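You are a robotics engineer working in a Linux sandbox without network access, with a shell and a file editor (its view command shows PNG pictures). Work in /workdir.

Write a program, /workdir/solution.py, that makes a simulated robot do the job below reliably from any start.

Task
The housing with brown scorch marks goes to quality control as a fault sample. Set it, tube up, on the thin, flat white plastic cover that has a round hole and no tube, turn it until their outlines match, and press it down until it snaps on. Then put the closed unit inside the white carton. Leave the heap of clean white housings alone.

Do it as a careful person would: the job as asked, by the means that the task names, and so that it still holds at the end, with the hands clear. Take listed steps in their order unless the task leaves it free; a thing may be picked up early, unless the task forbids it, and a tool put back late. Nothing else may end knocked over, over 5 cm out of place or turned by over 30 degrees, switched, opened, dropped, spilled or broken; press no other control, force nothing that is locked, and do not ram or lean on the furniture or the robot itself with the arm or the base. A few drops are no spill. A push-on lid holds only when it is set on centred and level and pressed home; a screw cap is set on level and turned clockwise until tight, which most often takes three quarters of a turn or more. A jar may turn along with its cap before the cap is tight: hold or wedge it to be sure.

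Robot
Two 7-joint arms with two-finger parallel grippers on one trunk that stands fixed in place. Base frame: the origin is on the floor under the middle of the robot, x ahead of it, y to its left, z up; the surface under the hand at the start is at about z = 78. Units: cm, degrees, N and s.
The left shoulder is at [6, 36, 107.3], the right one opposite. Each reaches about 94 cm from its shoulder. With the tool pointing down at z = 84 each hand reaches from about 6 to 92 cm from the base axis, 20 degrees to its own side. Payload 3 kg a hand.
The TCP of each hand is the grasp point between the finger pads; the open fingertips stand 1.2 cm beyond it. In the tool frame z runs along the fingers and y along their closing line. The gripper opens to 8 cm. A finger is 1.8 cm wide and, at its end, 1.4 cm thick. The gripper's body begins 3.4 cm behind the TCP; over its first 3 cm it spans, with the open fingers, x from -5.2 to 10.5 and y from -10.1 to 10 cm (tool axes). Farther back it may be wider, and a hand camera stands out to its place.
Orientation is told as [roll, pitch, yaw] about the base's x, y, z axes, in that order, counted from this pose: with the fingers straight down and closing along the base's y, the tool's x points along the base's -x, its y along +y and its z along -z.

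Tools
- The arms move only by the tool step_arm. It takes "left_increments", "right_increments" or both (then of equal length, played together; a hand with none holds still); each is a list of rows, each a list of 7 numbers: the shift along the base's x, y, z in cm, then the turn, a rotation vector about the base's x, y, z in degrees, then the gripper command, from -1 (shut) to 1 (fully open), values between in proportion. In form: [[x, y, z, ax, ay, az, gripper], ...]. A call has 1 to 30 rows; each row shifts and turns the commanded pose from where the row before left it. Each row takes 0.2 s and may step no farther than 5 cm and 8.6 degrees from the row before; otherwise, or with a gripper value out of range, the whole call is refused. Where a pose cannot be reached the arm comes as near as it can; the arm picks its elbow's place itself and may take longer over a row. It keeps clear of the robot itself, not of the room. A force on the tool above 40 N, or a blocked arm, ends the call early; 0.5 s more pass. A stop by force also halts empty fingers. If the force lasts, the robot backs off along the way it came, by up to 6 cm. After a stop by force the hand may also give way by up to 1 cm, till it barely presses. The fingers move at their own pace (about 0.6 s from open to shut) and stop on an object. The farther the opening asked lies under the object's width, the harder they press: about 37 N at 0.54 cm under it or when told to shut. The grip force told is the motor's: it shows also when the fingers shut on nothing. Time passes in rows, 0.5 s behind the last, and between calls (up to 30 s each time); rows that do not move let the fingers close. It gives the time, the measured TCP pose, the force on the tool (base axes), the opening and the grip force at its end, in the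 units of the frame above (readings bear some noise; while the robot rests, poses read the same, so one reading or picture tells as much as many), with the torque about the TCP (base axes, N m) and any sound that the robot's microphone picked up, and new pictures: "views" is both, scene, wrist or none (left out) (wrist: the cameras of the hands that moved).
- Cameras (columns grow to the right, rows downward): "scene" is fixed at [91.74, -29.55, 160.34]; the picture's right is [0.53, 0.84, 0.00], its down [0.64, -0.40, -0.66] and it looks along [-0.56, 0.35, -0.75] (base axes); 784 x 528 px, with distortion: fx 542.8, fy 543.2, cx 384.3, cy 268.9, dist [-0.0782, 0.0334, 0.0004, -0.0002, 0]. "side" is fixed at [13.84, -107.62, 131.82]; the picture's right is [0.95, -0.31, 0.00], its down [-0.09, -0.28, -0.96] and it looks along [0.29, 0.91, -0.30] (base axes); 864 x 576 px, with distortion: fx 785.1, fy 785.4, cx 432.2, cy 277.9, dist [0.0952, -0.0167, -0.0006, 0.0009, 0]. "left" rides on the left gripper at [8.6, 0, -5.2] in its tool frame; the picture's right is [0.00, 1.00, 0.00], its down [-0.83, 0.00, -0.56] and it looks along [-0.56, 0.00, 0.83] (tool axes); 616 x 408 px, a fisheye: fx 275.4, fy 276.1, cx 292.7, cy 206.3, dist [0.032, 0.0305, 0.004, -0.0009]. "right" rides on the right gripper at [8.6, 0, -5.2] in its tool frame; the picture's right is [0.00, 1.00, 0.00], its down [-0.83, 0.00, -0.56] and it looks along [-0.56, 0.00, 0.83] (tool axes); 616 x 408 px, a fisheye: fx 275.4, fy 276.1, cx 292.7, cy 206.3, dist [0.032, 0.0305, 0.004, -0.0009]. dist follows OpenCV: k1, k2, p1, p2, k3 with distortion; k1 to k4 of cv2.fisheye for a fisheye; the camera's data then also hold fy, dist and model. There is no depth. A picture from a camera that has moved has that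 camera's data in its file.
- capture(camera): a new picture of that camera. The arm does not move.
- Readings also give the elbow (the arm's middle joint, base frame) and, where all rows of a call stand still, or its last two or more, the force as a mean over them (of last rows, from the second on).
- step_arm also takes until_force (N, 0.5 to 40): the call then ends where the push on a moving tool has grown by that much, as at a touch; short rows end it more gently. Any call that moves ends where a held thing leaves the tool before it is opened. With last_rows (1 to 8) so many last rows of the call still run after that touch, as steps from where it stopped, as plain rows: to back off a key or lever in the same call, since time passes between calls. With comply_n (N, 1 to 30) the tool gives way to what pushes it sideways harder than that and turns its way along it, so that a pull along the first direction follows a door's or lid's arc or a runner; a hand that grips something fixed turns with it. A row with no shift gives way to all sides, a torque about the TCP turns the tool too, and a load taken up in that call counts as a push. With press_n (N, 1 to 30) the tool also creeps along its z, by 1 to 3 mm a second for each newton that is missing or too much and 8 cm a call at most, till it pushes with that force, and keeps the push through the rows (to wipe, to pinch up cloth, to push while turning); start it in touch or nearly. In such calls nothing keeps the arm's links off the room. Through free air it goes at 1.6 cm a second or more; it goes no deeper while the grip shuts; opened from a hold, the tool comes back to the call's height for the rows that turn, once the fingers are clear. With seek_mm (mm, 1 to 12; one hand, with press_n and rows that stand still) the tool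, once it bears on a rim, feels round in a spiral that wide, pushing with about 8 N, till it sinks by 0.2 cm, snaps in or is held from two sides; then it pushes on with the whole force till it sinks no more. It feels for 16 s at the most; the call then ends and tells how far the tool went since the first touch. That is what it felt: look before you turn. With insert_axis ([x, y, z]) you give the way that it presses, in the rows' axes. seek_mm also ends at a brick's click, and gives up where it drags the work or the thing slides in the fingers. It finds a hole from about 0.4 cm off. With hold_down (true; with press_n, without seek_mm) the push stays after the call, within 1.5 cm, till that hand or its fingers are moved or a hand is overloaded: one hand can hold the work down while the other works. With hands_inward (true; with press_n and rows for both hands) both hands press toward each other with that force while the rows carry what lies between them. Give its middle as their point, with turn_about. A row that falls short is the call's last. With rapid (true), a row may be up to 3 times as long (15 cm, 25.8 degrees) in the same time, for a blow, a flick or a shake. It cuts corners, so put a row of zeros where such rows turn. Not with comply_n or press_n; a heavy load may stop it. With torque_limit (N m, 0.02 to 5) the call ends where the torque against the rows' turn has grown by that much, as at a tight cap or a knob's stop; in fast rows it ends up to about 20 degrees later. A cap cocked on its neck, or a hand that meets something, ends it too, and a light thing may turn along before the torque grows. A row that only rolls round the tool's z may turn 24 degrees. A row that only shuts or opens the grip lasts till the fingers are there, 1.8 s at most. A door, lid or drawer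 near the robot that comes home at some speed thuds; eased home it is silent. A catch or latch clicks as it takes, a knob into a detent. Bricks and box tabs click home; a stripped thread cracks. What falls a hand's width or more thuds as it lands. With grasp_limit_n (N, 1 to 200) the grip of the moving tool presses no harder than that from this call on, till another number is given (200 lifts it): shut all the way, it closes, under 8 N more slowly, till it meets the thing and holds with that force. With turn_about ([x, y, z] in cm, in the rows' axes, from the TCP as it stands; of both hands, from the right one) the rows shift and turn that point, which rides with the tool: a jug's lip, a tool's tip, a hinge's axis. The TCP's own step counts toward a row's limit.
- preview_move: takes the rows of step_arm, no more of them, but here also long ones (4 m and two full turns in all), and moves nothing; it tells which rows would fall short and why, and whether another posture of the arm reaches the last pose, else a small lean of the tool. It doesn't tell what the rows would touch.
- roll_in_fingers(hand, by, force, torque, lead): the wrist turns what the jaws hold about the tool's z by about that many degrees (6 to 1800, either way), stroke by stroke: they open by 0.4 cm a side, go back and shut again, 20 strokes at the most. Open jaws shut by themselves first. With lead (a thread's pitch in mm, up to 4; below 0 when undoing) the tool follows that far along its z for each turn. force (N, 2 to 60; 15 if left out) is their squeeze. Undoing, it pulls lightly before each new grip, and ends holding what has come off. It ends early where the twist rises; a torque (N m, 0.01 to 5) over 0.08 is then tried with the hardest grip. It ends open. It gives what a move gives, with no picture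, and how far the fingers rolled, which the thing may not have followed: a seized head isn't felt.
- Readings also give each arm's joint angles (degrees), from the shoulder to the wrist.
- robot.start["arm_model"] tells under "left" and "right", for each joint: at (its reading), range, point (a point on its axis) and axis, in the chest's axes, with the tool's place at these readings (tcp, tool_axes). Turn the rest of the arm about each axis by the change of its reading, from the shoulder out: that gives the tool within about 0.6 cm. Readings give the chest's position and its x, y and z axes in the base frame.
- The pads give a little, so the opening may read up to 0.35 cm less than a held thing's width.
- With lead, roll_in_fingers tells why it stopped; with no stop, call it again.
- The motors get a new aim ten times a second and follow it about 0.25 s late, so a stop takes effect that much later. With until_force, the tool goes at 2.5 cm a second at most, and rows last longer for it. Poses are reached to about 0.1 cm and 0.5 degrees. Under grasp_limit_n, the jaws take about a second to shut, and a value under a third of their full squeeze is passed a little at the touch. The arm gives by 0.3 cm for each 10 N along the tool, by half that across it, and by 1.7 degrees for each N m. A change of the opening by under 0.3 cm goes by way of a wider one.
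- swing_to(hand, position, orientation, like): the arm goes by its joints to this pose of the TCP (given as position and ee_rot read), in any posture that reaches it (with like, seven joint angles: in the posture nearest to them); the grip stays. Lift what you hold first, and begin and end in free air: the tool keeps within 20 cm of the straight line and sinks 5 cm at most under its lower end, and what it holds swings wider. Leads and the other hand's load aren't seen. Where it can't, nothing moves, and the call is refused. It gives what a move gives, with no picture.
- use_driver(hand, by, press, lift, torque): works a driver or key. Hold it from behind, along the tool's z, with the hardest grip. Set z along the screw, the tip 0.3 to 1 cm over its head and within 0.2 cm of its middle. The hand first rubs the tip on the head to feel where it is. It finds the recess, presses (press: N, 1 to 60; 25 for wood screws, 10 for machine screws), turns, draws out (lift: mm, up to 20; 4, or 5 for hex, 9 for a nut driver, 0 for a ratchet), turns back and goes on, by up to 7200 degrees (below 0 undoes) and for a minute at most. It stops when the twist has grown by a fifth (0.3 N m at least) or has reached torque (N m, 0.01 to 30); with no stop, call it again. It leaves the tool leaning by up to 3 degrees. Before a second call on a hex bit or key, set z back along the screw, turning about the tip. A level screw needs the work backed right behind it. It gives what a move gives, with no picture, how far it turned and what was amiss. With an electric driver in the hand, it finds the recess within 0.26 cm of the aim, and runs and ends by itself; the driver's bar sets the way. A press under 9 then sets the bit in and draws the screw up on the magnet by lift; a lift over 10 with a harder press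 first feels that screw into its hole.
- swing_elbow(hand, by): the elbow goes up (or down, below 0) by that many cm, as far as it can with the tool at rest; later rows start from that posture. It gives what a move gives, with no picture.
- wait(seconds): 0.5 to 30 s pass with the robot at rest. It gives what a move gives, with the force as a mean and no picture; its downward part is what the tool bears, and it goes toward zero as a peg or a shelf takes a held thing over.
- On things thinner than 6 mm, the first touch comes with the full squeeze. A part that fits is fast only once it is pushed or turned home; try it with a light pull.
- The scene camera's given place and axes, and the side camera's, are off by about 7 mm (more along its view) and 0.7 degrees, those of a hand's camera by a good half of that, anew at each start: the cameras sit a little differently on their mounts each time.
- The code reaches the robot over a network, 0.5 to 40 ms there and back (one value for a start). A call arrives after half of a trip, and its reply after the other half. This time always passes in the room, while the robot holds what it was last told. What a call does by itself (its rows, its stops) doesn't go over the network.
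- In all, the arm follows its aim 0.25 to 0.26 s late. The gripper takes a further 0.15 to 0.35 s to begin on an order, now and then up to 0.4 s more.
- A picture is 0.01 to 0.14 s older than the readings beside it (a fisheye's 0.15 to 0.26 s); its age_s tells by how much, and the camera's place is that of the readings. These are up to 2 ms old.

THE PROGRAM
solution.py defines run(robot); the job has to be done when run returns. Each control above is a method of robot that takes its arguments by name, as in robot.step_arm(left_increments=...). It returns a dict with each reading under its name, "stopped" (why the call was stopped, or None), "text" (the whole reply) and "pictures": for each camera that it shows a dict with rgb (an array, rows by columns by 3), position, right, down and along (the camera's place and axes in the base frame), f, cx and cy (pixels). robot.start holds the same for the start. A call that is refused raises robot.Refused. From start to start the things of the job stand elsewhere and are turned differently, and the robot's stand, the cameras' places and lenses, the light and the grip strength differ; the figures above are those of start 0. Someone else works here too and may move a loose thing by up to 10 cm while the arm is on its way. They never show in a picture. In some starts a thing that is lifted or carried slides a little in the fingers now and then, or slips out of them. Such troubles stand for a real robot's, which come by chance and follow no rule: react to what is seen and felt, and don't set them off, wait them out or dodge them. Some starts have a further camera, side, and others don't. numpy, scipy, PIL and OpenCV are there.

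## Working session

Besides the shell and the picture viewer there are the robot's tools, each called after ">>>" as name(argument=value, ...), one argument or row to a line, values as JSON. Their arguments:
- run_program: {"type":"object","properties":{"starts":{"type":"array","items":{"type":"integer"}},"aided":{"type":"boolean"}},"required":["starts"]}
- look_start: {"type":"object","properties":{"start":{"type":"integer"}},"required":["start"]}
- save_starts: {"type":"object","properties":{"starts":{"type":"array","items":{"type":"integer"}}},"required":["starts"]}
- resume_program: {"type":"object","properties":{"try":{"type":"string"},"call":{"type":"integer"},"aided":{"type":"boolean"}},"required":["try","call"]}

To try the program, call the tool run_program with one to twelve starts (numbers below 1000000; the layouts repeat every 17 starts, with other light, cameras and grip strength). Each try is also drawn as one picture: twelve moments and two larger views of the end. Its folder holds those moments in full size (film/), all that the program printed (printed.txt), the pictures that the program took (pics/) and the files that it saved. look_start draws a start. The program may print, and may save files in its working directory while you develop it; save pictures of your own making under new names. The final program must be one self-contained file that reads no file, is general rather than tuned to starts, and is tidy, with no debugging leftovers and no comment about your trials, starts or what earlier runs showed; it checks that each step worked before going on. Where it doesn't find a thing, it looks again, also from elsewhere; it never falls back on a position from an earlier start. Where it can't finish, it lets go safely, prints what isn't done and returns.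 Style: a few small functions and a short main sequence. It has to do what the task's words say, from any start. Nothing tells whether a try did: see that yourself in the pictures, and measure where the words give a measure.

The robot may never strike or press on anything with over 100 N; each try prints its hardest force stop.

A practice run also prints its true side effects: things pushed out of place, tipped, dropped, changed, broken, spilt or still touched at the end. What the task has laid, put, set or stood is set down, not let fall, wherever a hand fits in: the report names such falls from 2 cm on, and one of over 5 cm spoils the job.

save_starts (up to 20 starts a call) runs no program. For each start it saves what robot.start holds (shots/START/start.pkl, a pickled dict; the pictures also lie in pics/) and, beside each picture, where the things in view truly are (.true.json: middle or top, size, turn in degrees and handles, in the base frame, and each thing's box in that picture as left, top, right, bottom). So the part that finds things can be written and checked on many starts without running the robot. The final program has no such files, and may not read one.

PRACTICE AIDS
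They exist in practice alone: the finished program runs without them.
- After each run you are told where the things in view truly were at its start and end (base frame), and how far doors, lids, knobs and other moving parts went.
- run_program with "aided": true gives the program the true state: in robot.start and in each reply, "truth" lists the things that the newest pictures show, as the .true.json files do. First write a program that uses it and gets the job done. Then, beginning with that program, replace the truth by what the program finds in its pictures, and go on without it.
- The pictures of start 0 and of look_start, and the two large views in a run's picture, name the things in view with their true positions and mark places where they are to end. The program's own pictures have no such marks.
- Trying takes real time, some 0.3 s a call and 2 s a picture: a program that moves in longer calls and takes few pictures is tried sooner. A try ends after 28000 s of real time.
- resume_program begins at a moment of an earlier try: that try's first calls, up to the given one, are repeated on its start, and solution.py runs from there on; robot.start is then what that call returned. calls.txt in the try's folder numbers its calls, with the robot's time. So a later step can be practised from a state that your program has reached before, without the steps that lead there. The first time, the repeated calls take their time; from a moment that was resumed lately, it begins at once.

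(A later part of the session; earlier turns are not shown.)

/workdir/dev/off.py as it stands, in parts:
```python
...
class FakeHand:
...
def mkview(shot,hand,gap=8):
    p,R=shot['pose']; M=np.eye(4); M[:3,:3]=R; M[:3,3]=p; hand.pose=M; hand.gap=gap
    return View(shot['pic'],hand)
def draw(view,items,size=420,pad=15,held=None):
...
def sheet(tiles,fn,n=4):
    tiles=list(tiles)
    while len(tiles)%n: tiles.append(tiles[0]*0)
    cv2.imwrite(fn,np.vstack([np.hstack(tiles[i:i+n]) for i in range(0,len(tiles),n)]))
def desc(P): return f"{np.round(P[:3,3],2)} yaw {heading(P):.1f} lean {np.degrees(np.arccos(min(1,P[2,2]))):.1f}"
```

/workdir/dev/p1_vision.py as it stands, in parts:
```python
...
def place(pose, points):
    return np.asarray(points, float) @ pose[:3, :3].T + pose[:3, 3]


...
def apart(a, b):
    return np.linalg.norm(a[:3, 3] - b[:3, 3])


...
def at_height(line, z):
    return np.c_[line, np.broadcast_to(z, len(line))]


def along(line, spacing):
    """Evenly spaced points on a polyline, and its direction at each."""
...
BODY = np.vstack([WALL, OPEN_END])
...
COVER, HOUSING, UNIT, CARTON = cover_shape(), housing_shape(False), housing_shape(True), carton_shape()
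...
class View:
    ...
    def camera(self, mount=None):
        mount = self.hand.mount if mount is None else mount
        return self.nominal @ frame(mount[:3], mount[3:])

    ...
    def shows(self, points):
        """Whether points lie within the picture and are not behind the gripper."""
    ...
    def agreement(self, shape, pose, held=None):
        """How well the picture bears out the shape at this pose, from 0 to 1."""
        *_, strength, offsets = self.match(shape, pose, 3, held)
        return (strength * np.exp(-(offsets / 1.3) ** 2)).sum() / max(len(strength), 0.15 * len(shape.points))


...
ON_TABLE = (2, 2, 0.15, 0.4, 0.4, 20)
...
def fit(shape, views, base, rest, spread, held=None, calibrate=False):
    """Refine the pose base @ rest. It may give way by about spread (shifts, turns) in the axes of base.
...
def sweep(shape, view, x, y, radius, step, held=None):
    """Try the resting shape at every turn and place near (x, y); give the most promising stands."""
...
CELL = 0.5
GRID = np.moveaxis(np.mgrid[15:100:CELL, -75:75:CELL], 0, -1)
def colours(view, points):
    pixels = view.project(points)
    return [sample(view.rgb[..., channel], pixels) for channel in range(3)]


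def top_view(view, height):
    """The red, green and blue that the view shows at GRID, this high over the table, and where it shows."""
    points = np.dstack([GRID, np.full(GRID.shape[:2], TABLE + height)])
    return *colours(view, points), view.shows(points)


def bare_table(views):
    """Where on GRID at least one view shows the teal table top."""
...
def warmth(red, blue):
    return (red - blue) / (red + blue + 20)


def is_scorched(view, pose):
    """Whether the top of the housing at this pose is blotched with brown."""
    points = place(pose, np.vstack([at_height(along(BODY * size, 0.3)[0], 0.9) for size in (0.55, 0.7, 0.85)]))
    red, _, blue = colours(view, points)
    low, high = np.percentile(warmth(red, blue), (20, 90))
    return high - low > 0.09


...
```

View /tmp/a.png

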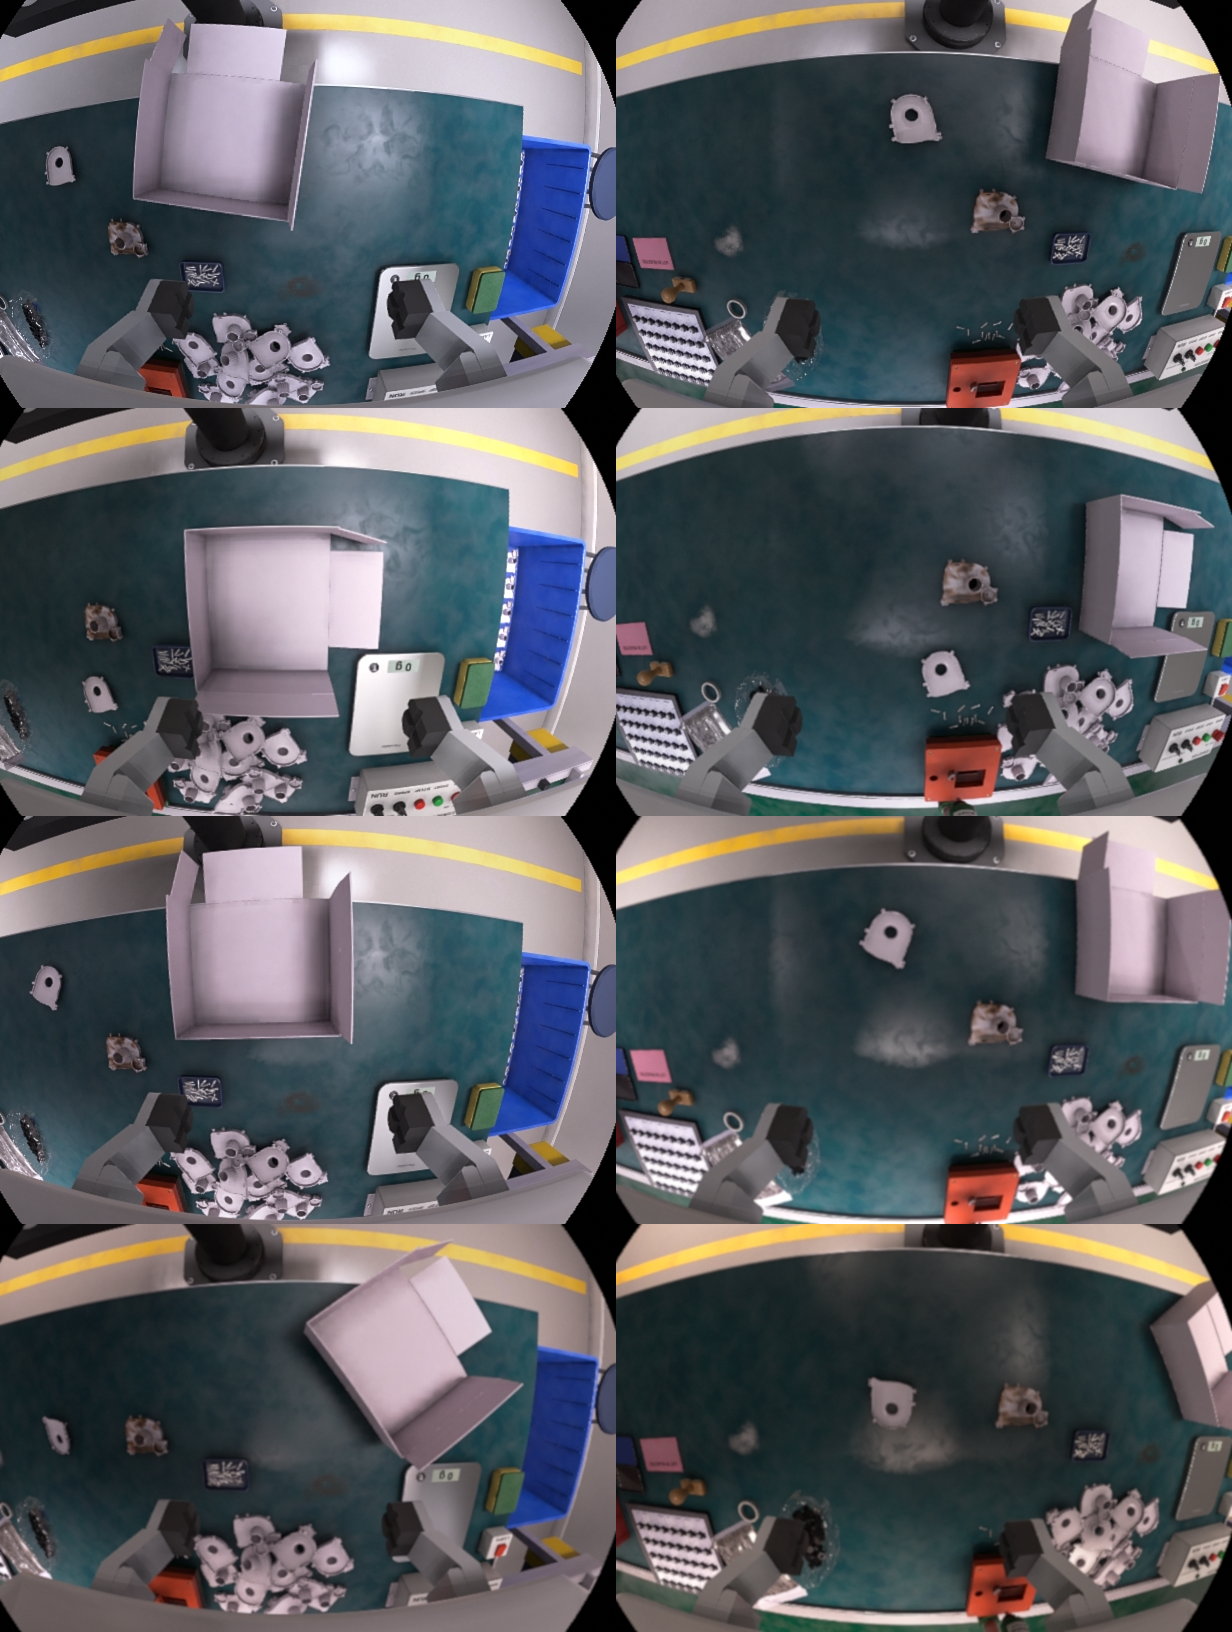

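```bash
cd /workdir && cat > dev/t3.py <<'E'
from off import *
import p1_vision as V
def stats(v,sh,pose):
    z=0.9 if sh is not COVER else -0.3
    face=place(pose,np.vstack([at_height(along(BODY*k,0.3)[0],z) for k in (0.55,0.7,0.85)]))
    ring=place(pose,at_height(along(BODY*1.45,0.3)[0],0))
    r,g,b=colours(v,face); ro,go,bo=colours(v,ring); rh=colours(v,place(pose,[(0,0,-.45)]))[0]
    m=np.median(r); w=warmth(r,b)
    return f"face {m:.0f} even {np.mean(r>0.75*m):.2f} out {np.mean(ro<0.7*m):.2f} {np.mean(ro<0.85*m):.2f} hole {rh[0]/m:.2f} warm {np.percentile(w,20):.2f} {np.percentile(w,90)-np.percentile(w,20):.3f}"
for s in range(9):
    S={x['tag']:x for x in pickle.load(open(f'runs/007_start{s}/shots.pkl','rb'))}
    tr={}
    for x in S.values(): tr.update({t['name']:t for t in x['r']['truth']})
    R,L=FakeHand(),FakeHand(); vr,vl=mkview(S['survey_right'],R),mkview(S['survey_left'],L)
    for nm,sh in (('scorched housing',HOUSING),('plastic cover',COVER)):
        if nm not in tr: continue
        c=tr[nm]['centre']
        for tag,v in (('R',vr),('L',vl)):
            if not v.shows(np.array([c]))[0]: continue
            ps=[fit(sh,[v],b,sh.rest,ON_TABLE) for b in sweep(sh,v,c[0],c[1],2.7,.3)]
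            p=max(ps,key=lambda p:v.agreement(sh,p))
            print(s,tag,nm[-5:],f'd {apart(v.camera(),p):.0f} ag {v.agreement(sh,p):.2f}',stats(v,sh,p))
E
python dev/t3.py
```

```text
0 R using d 49 ag 0.65 face 104 even 0.73 out 0.93 0.94 hole 0.81 warm 0.03 0.105
0 L using d 58 ag 0.60 face 88 even 0.75 out 0.99 1.00 hole 0.80 warm 0.01 0.138
0 R cover d 43 ag 0.74 face 151 even 1.00 out 1.00 1.00 hole 0.13 warm 0.01 0.006
0 L cover d 64 ag 0.80 face 136 even 1.00 out 1.00 1.00 hole 0.08 warm -0.02 0.006
1 R using d 50 ag 0.59 face 80 even 0.75 out 0.93 0.94 hole 0.88 warm 0.02 0.109
1 L using d 55 ag 0.57 face 98 even 0.73 out 0.98 0.98 hole 0.72 warm 0.04 0.137
1 R cover d 45 ag 0.77 face 126 even 1.00 out 1.00 1.00 hole 0.25 warm -0.01 0.006
1 L cover d 69 ag 0.68 face 153 even 1.00 out 1.00 1.00 hole 0.20 warm 0.01 0.004
2 R using d 50 ag 0.62 face 90 even 0.72 out 0.93 0.94 hole 0.84 warm 0.02 0.136
2 L using d 54 ag 0.58 face 105 even 0.74 out 0.98 1.00 hole 0.68 warm 0.04 0.134
2 R cover d 48 ag 0.77 face 165 even 1.00 out 1.00 1.00 hole 0.07 warm -0.01 0.004
2 L cover d 78 ag 0.79 face 183 even 0.96 out 1.00 1.00 hole 0.12 warm 0.01 0.005
3 R using d 46 ag 0.60 face 110 even 0.77 out 0.92 0.98 hole 0.40 warm 0.02 0.097
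3 L using d 59 ag 0.58 face 82 even 0.77 out 1.00 1.00 hole 0.85 warm 0.05 0.131
3 R cover d 48 ag 0.72 face 172 even 1.00 out 1.00 1.00 hole 0.11 warm -0.00 0.004
3 L cover d 65 ag 0.73 face 144 even 1.00 out 1.00 1.00 hole 0.13 warm 0.02 0.004
4 R using d 48 ag 0.62 face 100 even 0.79 out 0.93 0.94 hole 0.84 warm 0.04 0.098
4 L using d 58 ag 0.57 face 75 even 0.76 out 0.98 0.99 hole 0.75 warm 0.07 0.134
4 R cover d 49 ag 0.72 face 172 even 1.00 out 1.00 1.00 hole 0.11 warm 0.01 0.006
4 L cover d 74 ag 0.70 face 148 even 1.00 out 1.00 1.00 hole 0.13 warm 0.03 0.006
5 R using d 48 ag 0.56 face 118 even 0.85 out 0.92 0.94 hole 0.80 warm 0.05 0.089
5 L using d 58 ag 0.60 face 96 even 0.78 out 0.98 0.98 hole 0.85 warm 0.04 0.123
5 R cover d 44 ag 0.64 face 163 even 1.00 out 1.00 1.00 hole 0.14 warm 0.02 0.004
5 L cover d 66 ag 0.75 face 148 even 1.00 out 1.00 1.00 hole 0.11 warm 0.00 0.005
6 R using d 50 ag 0.55 face 96 even 0.77 out 0.91 0.97 hole 0.75 warm 0.09 0.085
6 L using d 53 ag 0.53 face 79 even 0.74 out 0.99 1.00 hole 0.88 warm 0.06 0.152
6 R cover d 44 ag 0.71 face 132 even 1.00 out 1.00 1.00 hole 0.32 warm 0.05 0.004
6 L cover d 66 ag 0.72 face 120 even 1.00 out 1.00 1.00 hole 0.24 warm 0.02 0.004
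7 R using d 50 ag 0.67 face 107 even 0.74 out 0.93 0.96 hole 0.89 warm 0.05 0.097
7 L using d 54 ag 0.60 face 89 even 0.75 out 0.98 0.99 hole 0.82 warm 0.04 0.143
7 R cover d 45 ag 0.64 face 158 even 1.00 out 1.00 1.00 hole 0.49 warm 0.02 0.005
7 L cover d 65 ag 0.70 face 141 even 1.00 out 1.00 1.00 hole 0.07 warm 0.01 0.004
8 R using d 49 ag 0.65 face 95 even 0.76 out 0.93 0.94 hole 0.87 warm 0.05 0.111
8 L using d 58 ag 0.56 face 77 even 0.75 out 0.98 0.98 hole 0.73 warm 0.04 0.127
8 R cover d 48 ag 0.72 face 149 even 1.00 out 1.00 1.00 hole 0.12 warm 0.02 0.005
8 L cover d 82 ag 0.82 face 115 even 0.73 out 0.75 0.79 hole 0.35 warm 0.00 0.009
```

```bash
cd /workdir && python - <<'E'
s=open('dev/p1_vision.py').read()
a=s.index('def is_scorched'); 
new='''def looks_right(shape, view, pose, held=None):
    """Whether a housing here is blotched with brown, or a cover plain white, holed and lying alone."""
    if shape is CARTON:
        return True
    face = np.vstack([along(BODY * size, 0.3)[0] for size in (0.55, 0.7, 0.85)])
    red, _, blue = colours(view, place(pose, at_height(face, -0.3 if shape is COVER else 0.9)))
    if shape is not COVER:
        return np.ptp(np.percentile(warmth(red, blue), (20, 90))) > 0.06
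    white = np.median(red)
    around = colours(view, place(pose, at_height(along(BODY * 1.45, 0.3)[0], 0)))[0]
    hole = colours(view, place(pose, [(0, 0, -0.45)]))[0]
    return np.mean(red > 0.75 * white) > 0.85 and np.mean(around < 0.8 * white) > 0.7 and hole[0] < 0.8 * white


def likely_places(shape, view):
    """Places where the view shows a patch of about the shape's size and colour, best first."""
    red, green, blue, shown = top_view(view, 2)
    warm = warmth(red, blue)
    if shape in (HOUSING, UNIT):
        mark = np.clip(warm, 0, 0.15) * (warm < 0.45) * (green < 0.95 * red)
    else:
        mark = np.clip(red / np.percentile(red[shown], 97), 0, 0.7) * (np.abs(warm) < 0.2)
    table = cv2.convexHull(cv2.findNonZero(bare_table([view]).astype(np.uint8)))
    allowed = shown & (cv2.fillConvexPoly(np.zeros(shown.shape), table, 1) > 0)
    if shape is CARTON:
        response = ndimage.gaussian_filter(mark * allowed, 8 / CELL)
    else:
        distance = CELL * np.hypot(*np.mgrid[-15:16, -15:16])
        disc, ring = distance < 3.3, np.abs(distance - 6.5) < 1
        response = cv2.filter2D(mark * shown, -1, disc / disc.sum() - 1.5 * ring / ring.sum())
        response *= allowed & (np.linalg.norm(GRID - view.nominal[:2, 3], axis=-1) < 42)
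    peaks = (response == ndimage.maximum_filter(response, 15)) & (response > 0.4 * max(response.max(), 0.01))
    return GRID[peaks][np.argsort(-response[peaks])][:3]


def locate(shape, view, held=None):
    """The pose of the resting shape in this view, or None."""
    radius, step = (9, 0.75) if shape is CARTON else (2.7, 0.3)
    poses = [fit(shape, [view], base, shape.rest, ON_TABLE, held) for x, y in likely_places(shape, view)
             for base in sweep(shape, view, x, y, radius, step, held)]
    poses = [pose for pose in poses if view.agreement(shape, pose, held) > 0.48 and looks_right(shape, view, pose)]
    return max(poses, key=lambda pose: view.agreement(shape, pose, held), default=None)
'''
open('dev/p1_vision.py','w').write(s[:a]+new)
E
sed -i 's/rank=\[/n=len(lp); rank=[/; s/r{rank}/r{rank}\/{n}/' dev/t2.py; time python dev/t2.py
```

```text
0 R | housing r[0]/1 0.65 | c cover r[0]/3 0.74 |  carton r[0]/3 0.62
0 L | housing r[0]/1 0.60 | c cover r[]/3 0.51 WRONG 62.9 118 |  carton r[0]/2 0.70
1 R | housing r[0]/2 0.59 | c cover r[0]/3 0.77 |  carton r[0]/3 0.66
1 L | housing r[0]/1 0.57 | c cover r[]/3 0.48 WRONG 63.0 -1 |  carton r[0]/2 0.70
2 R | housing r[0]/2 0.62 | c cover r[0]/2 0.77 |  carton r[0]/3 0.72
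2 L | housing r[0]/1 0.58 | c cover r[]/3 0.51 WRONG 78.4 -24 |  carton r[0]/3 0.65
3 R | housing r[1]/3 0.60 | c cover r[0]/3 0.72 |  carton r[0]/2 0.79
3 L | housing r[0]/2 0.58 | c cover r[]/3 none |  carton r[0]/1 0.77
4 R | housing r[0]/2 0.62 | c cover r[0]/2 0.72 |  carton r[0]/3 0.64
4 L | housing r[0]/1 0.57 | c cover r[]/3 0.52 WRONG 58.0 -40 |  carton r[0]/2 0.74
5 R | housing r[0]/2 0.56 | c cover r[0]/3 0.64 |  carton r[0]/3 0.62
5 L | housing r[0]/1 0.60 | c cover r[]/3 0.49 WRONG 65.5 152 |  carton r[0]/2 0.77
6 R | housing r[0]/1 0.55 | c cover r[0]/3 0.71 |  carton r[1]/3 0.83
6 L | housing r[0]/1 0.53 | c cover r[]/3 0.52 WRONG 40.4 -167 |  carton r[0]/2 0.62
7 R | housing r[0]/2 0.67 | c cover r[0]/3 0.64 |  carton r[0]/3 0.71
7 L | housing r[0]/1 0.60 | c cover r[]/3 0.53 WRONG 33.4 118 |  carton r[0]/3 0.69
8 R | housing r[0]/2 0.65 | c cover r[0]/3 0.72 |  carton r[0]/3 0.65
8 L | housing r[0]/1 0.56 | c cover r[]/3 0.53 WRONG 76.0 -146 |  carton r[0]/2 0.60
real	2m46.314s
user	2m44.389s
sys	0m0.352s
```

```bash
cd /workdir && cat > /tmp/v.py <<'E'
import sys; sys.path.insert(0,'dev')
from off import *
t=[]
for s in (0,1,2,4,5,6,7,8):
    S={x['tag']:x for x in pickle.load(open(f'runs/007_start{s}/shots.pkl','rb'))}
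    v=mkview(S['survey_left'],FakeHand()); p=locate(COVER,v); print(s,desc(p))
    t.append(draw(v,[(COVER,p)],300))
sheet(t,'/tmp/a.png',4)
E
python /tmp/v.py
```

```text
0 [93.05 28.88 79.67] yaw 130.0 lean 12.8
1 [94.18 34.48 79.69] yaw 128.9 lean 12.9
2 [93.63 35.95 79.67] yaw -123.7 lean 12.8
4 [94.15 29.39 79.69] yaw -162.1 lean 12.7
5 [93.59 29.1  79.68] yaw 130.0 lean 12.8
6 [85.43 11.09 79.66] yaw 10.2 lean 12.8
7 [86.62 10.64 79.66] yaw 10.8 lean 12.8
8 [93.17 28.67 79.66] yaw 26.5 lean 12.8
```

View /tmp/a.png

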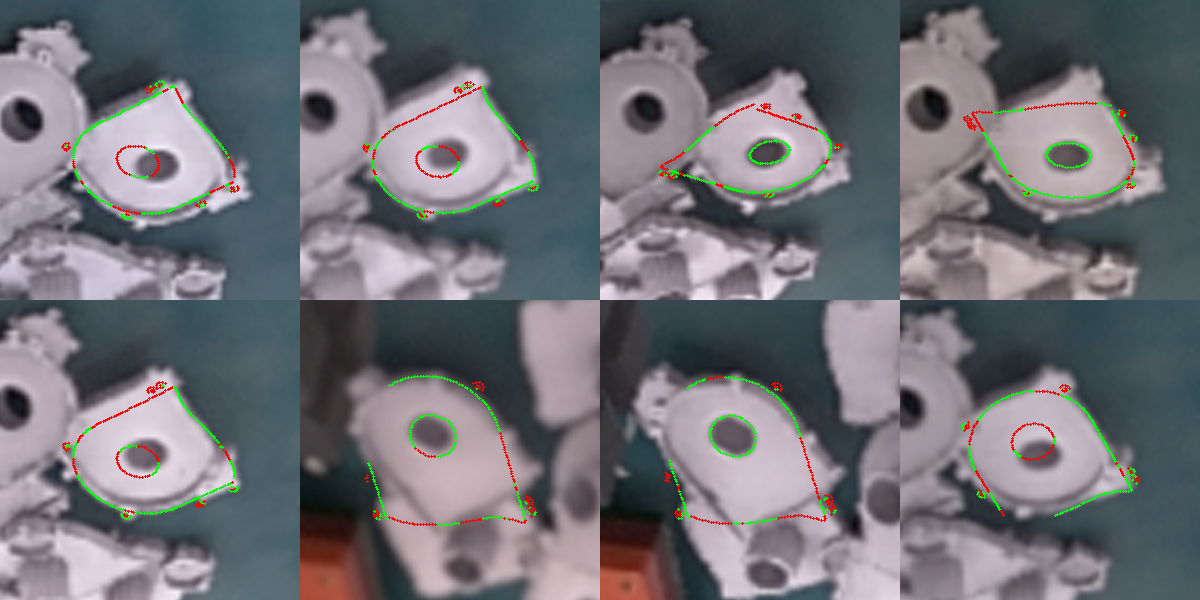

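```bash
cd /workdir && grep -h -i -B3 -A3 "snap" runs/006_start0/printed.txt | cut -c1-400 | head -30; cat dev/e4.py; python - <<'E'
import pickle,json,glob,numpy as np
s=pickle.load(open('shots/0/start.pkl','rb'))
print([k for k in s]); 
for side in ('left','right'):
    m=s['arm_model'][side]; print(side,[j['range'] for j in (m['joints'] if isinstance(m,dict) else m)])
for i in range(17):
    tr={}
    for f in glob.glob(f'shots/{i}/**/*.true.json',recursive=True):
        d=json.load(open(f)); d=d['things'] if isinstance(d,dict) else d
        for t in d: tr[t['name']]=t
    o=[]
    for n in ('scorched housing','plastic cover','white carton','pin dish'):
        t=tr.get(n); o.append(f"{n[-6:]} "+(f"({t['centre'][0]:.0f},{t['centre'][1]:.0f},{t['yaw']:.0f})" if t else '?'))
    print(i,*o)
E
```

```text
   err after [ 0.03 -0.06  0.05]
[('plastic c', [53.5, -20.0, 78.9], 12.0, 13), ('scorched ', [52.1, -19.3, 83.0], 12.0, 13)]
(-0.2, 0, 0, 0, 0) rel [ 0.01 -0.04 -0.11] 2.9
  press [51.84, -19.75, 82.32] [-8.5, -9.8, 12.4] F [-0.6, 0.0, 0.9] T [-0.03, 0.02, 0.04] 2.49 36.6 stopped in row 12 (right hand): the force on the tool changed by as much as was asked; the commanded pose now lies on the row's line, as far along as the tool got ['heard: snap', "stopped in row 12 (right hand): the force on the tool changed by as much as was asked; the commanded pose now lies on t
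  still [51.79, -19.71, 82.32] [-8.6, -9.8, 12.4] F [0.9, -0.6, 2.5] T [-0.05, -0.04, 0.0] 2.49 36.9 None []
   err after [-0.05 -0.05 -0.1 ]
[('plastic c', [52.9, -19.9, 80.3], 12.0, 13), ('scorched ', [51.8, -19.7, 82.8], 12.0, 13)]
def T(R,t):
    M=np.eye(4); M[:3,:3]=R; M[:3,3]=t; return M
def show(tag,r):
    extra=[l for l in r['text'].split('\n') if not any(l.startswith(k) for k in ('left','right_','chest','time','right joints'))]
    print(tag,r['right_position'],r['right_ee_rot'],'F',r['right_wrist_force'],'T',r['right_torque'],r['right_finger_gap'],r['right_grip_force'],r['stopped'],extra)
def tru(r):
    print([(t['name'][:9],t['centre'],t['yaw'],t['tilt']) for t in r['truth'] if t['name'] in('plastic cover','scorched housing')])
def run(robot):
    A=Arm(robot,'right')
    H=T(rz(-90),[67.995,-5.01,78.0])
    Rc=Rot.from_euler('xyz',[-8.475,-9.698,12.11],degrees=True).as_matrix()
    C=T(Rc,np.array([51.956,-20.339,79.651])+Rc@[.46,.245,0])
    G=T(R0,[0,0,2.8])
    def go(M,**k): return A.go(M[:3,3],M[:3,:3],**k)
    def up(z): return T(np.eye(3),[0,0,z])

    import json
    A.grip=-1; M=H@up(5)@G; A.p,A.R=M[:3,3],M[:3,:3]
    go(C@up(4)@G)
    for off in OFFS:
        D=T(rz(off[2])@rx(off[3])@ry(off[4]),[off[0],off[1],0])
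        M=C@up(1.2)@D@G
        go(M); p,R=A.meas(); 
        n=C[:3,2]
        t0=A.r['time_s']
        A.call([[*map(float,-0.15*n),0,0,0,-1]]*14,until_force=12)
        p,R=A.meas()
        print(off,'rel',np.round((np.linalg.inv(C)@T(R,p)@np.linalg.inv(G))[:3,3],2),round(A.r['time_s']-t0,1))
        show('  press',A.r); done='snap' in A.r['text']
        A.call([[0,0,0,0,0,0,-1]]*3); show('  still',A.r)
        A.sync(); M=C@up(1.5)@D@G; go(M); print('   err after',np.round(A.meas()[0]-M[:3,3],2))
        tru(robot.capture(camera='scene'))
        if done: break
['stopped', 'text', 'time_s', 'left_position', 'left_ee_rot', 'left_wrist_force', 'left_torque', 'left_finger_gap', 'left_grip_force', 'left_joint angles', 'left_elbow', 'right_position', 'right_ee_rot', 'right_wrist_force', 'right_torque', 'right_finger_gap', 'right_grip_force', 'right_joint angles', 'right_elbow', 'chest position', 'chest axes', 'pictures', 'arm_model']Traceback (most recent call last):
  File "<stdin>", line 5, in <module>
KeyError: 'joints'
```

```bash
cd /workdir && python - <<'E'
import pickle,json,glob,numpy as np
s=pickle.load(open('shots/0/start.pkl','rb'))
print(str(s['arm_model']['right'])[:1200])
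for i in range(17):
    tr={}
    for f in glob.glob(f'shots/{i}/**/*.true.json',recursive=True):
        d=json.load(open(f)); d=d['things'] if isinstance(d,dict) else d
        for t in d: tr[t['name']]=t
    o=[]
    for n in ('scorched housing','plastic cover','white carton','pin dish'):
        t=tr.get(n); o.append(f"{n[-6:]} "+(f"({t['centre'][0]:.0f},{t['centre'][1]:.0f},{t['yaw']:.0f})" if t else '?'))
    print(i,*o)
E
```

```text
{'at': [1.16, -6.17, 2.15, 115.2, 0.24, 70.97, 3.23], 'range': [[-164.0, 164.0], [-99.0, 99.0], [-164.0, 164.0], [6.0, 174.0], [-164.0, 164.0], [-33.0, 179.0], [-209.0, 119.0]], 'point': [[6.0, -36.0, 0.0], [6.0, -36.0, 0.0], [2.6, -36.07, 31.42], [10.79, -35.59, 32.3], [49.72, -33.37, 27.58], [49.72, -33.37, 27.58], [58.51, -32.87, 16.89]], 'axis': [[0.0, 0.0, 1.0], [-0.0203, 0.9998, 0.0], [-0.1075, -0.0022, 0.9942], [-0.0576, 0.9983, -0.004], [0.9439, 0.0531, -0.326], [-0.0562, 0.9984, 0.0], [0.0001, 0.0, -1.0]], 'slides': [False, False, False, False, False, False, False], 'tcp': [58.51, -32.87, 6.89], 'tool_axes': [[-1.0, 0.0002, -0.0001], [0.0002, 1.0, 0.0], [0.0001, 0.0, -1.0]]}
0 ousing (68,-5,-90)  cover (53,-20,12) carton (50,16,-9) n dish (75,10,-90)
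1 ousing (68,-0,-90)  cover (68,-23,130) carton (52,46,-67) n dish ?
2 ousing (68,-0,-90)  cover (70,-39,-100) carton (53,33,9) n dish (75,15,-90)
3 ousing ?  cover (79,-14,19) carton (60,22,-90) n dish ?
4 ousing (68,-5,-90)  cover (79,-26,-122) carton (52,18,167) n dish (75,10,-90)
5 ousing ?  cover (54,-23,-22) carton (52,22,1) n dish ?
6 ousing (63,-0,-90)  cover (63,-22,177) carton (49,44,-53) n dish ?
7 ousing (63,-0,-90)  cover (70,-18,-107) carton (48,24,15) n dish ?
8 ousing ?  cover (60,-40,173) carton (55,29,36) n dish ?
9 ousing (53,-10,-90)  cover (71,-23,160) carton (38,26,-56) n dish (60,5,-90)
10 ousing ?  cover (56,-35,21) carton (49,23,-48) n dish ?
11 ousing ?  cover (72,-21,-112) carton (71,21,-176) n dish ?
12 ousing (73,-10,-90)  cover (56,-17,168) carton (63,14,-9) n dish ?
13 ousing (48,-5,-90)  cover (66,-28,-66) carton (38,37,-89) n dish (55,10,-90)
14 ousing (63,-5,-90)  cover (65,-40,-31) carton (48,39,-30) n dish (70,10,-90)
15 ousing (68,-0,-90)  cover (56,-34,-152) carton (55,20,-100) n dish (75,15,-90)
16 ousing ?  cover (65,-29,70) carton (56,3,5) n dish ?
```

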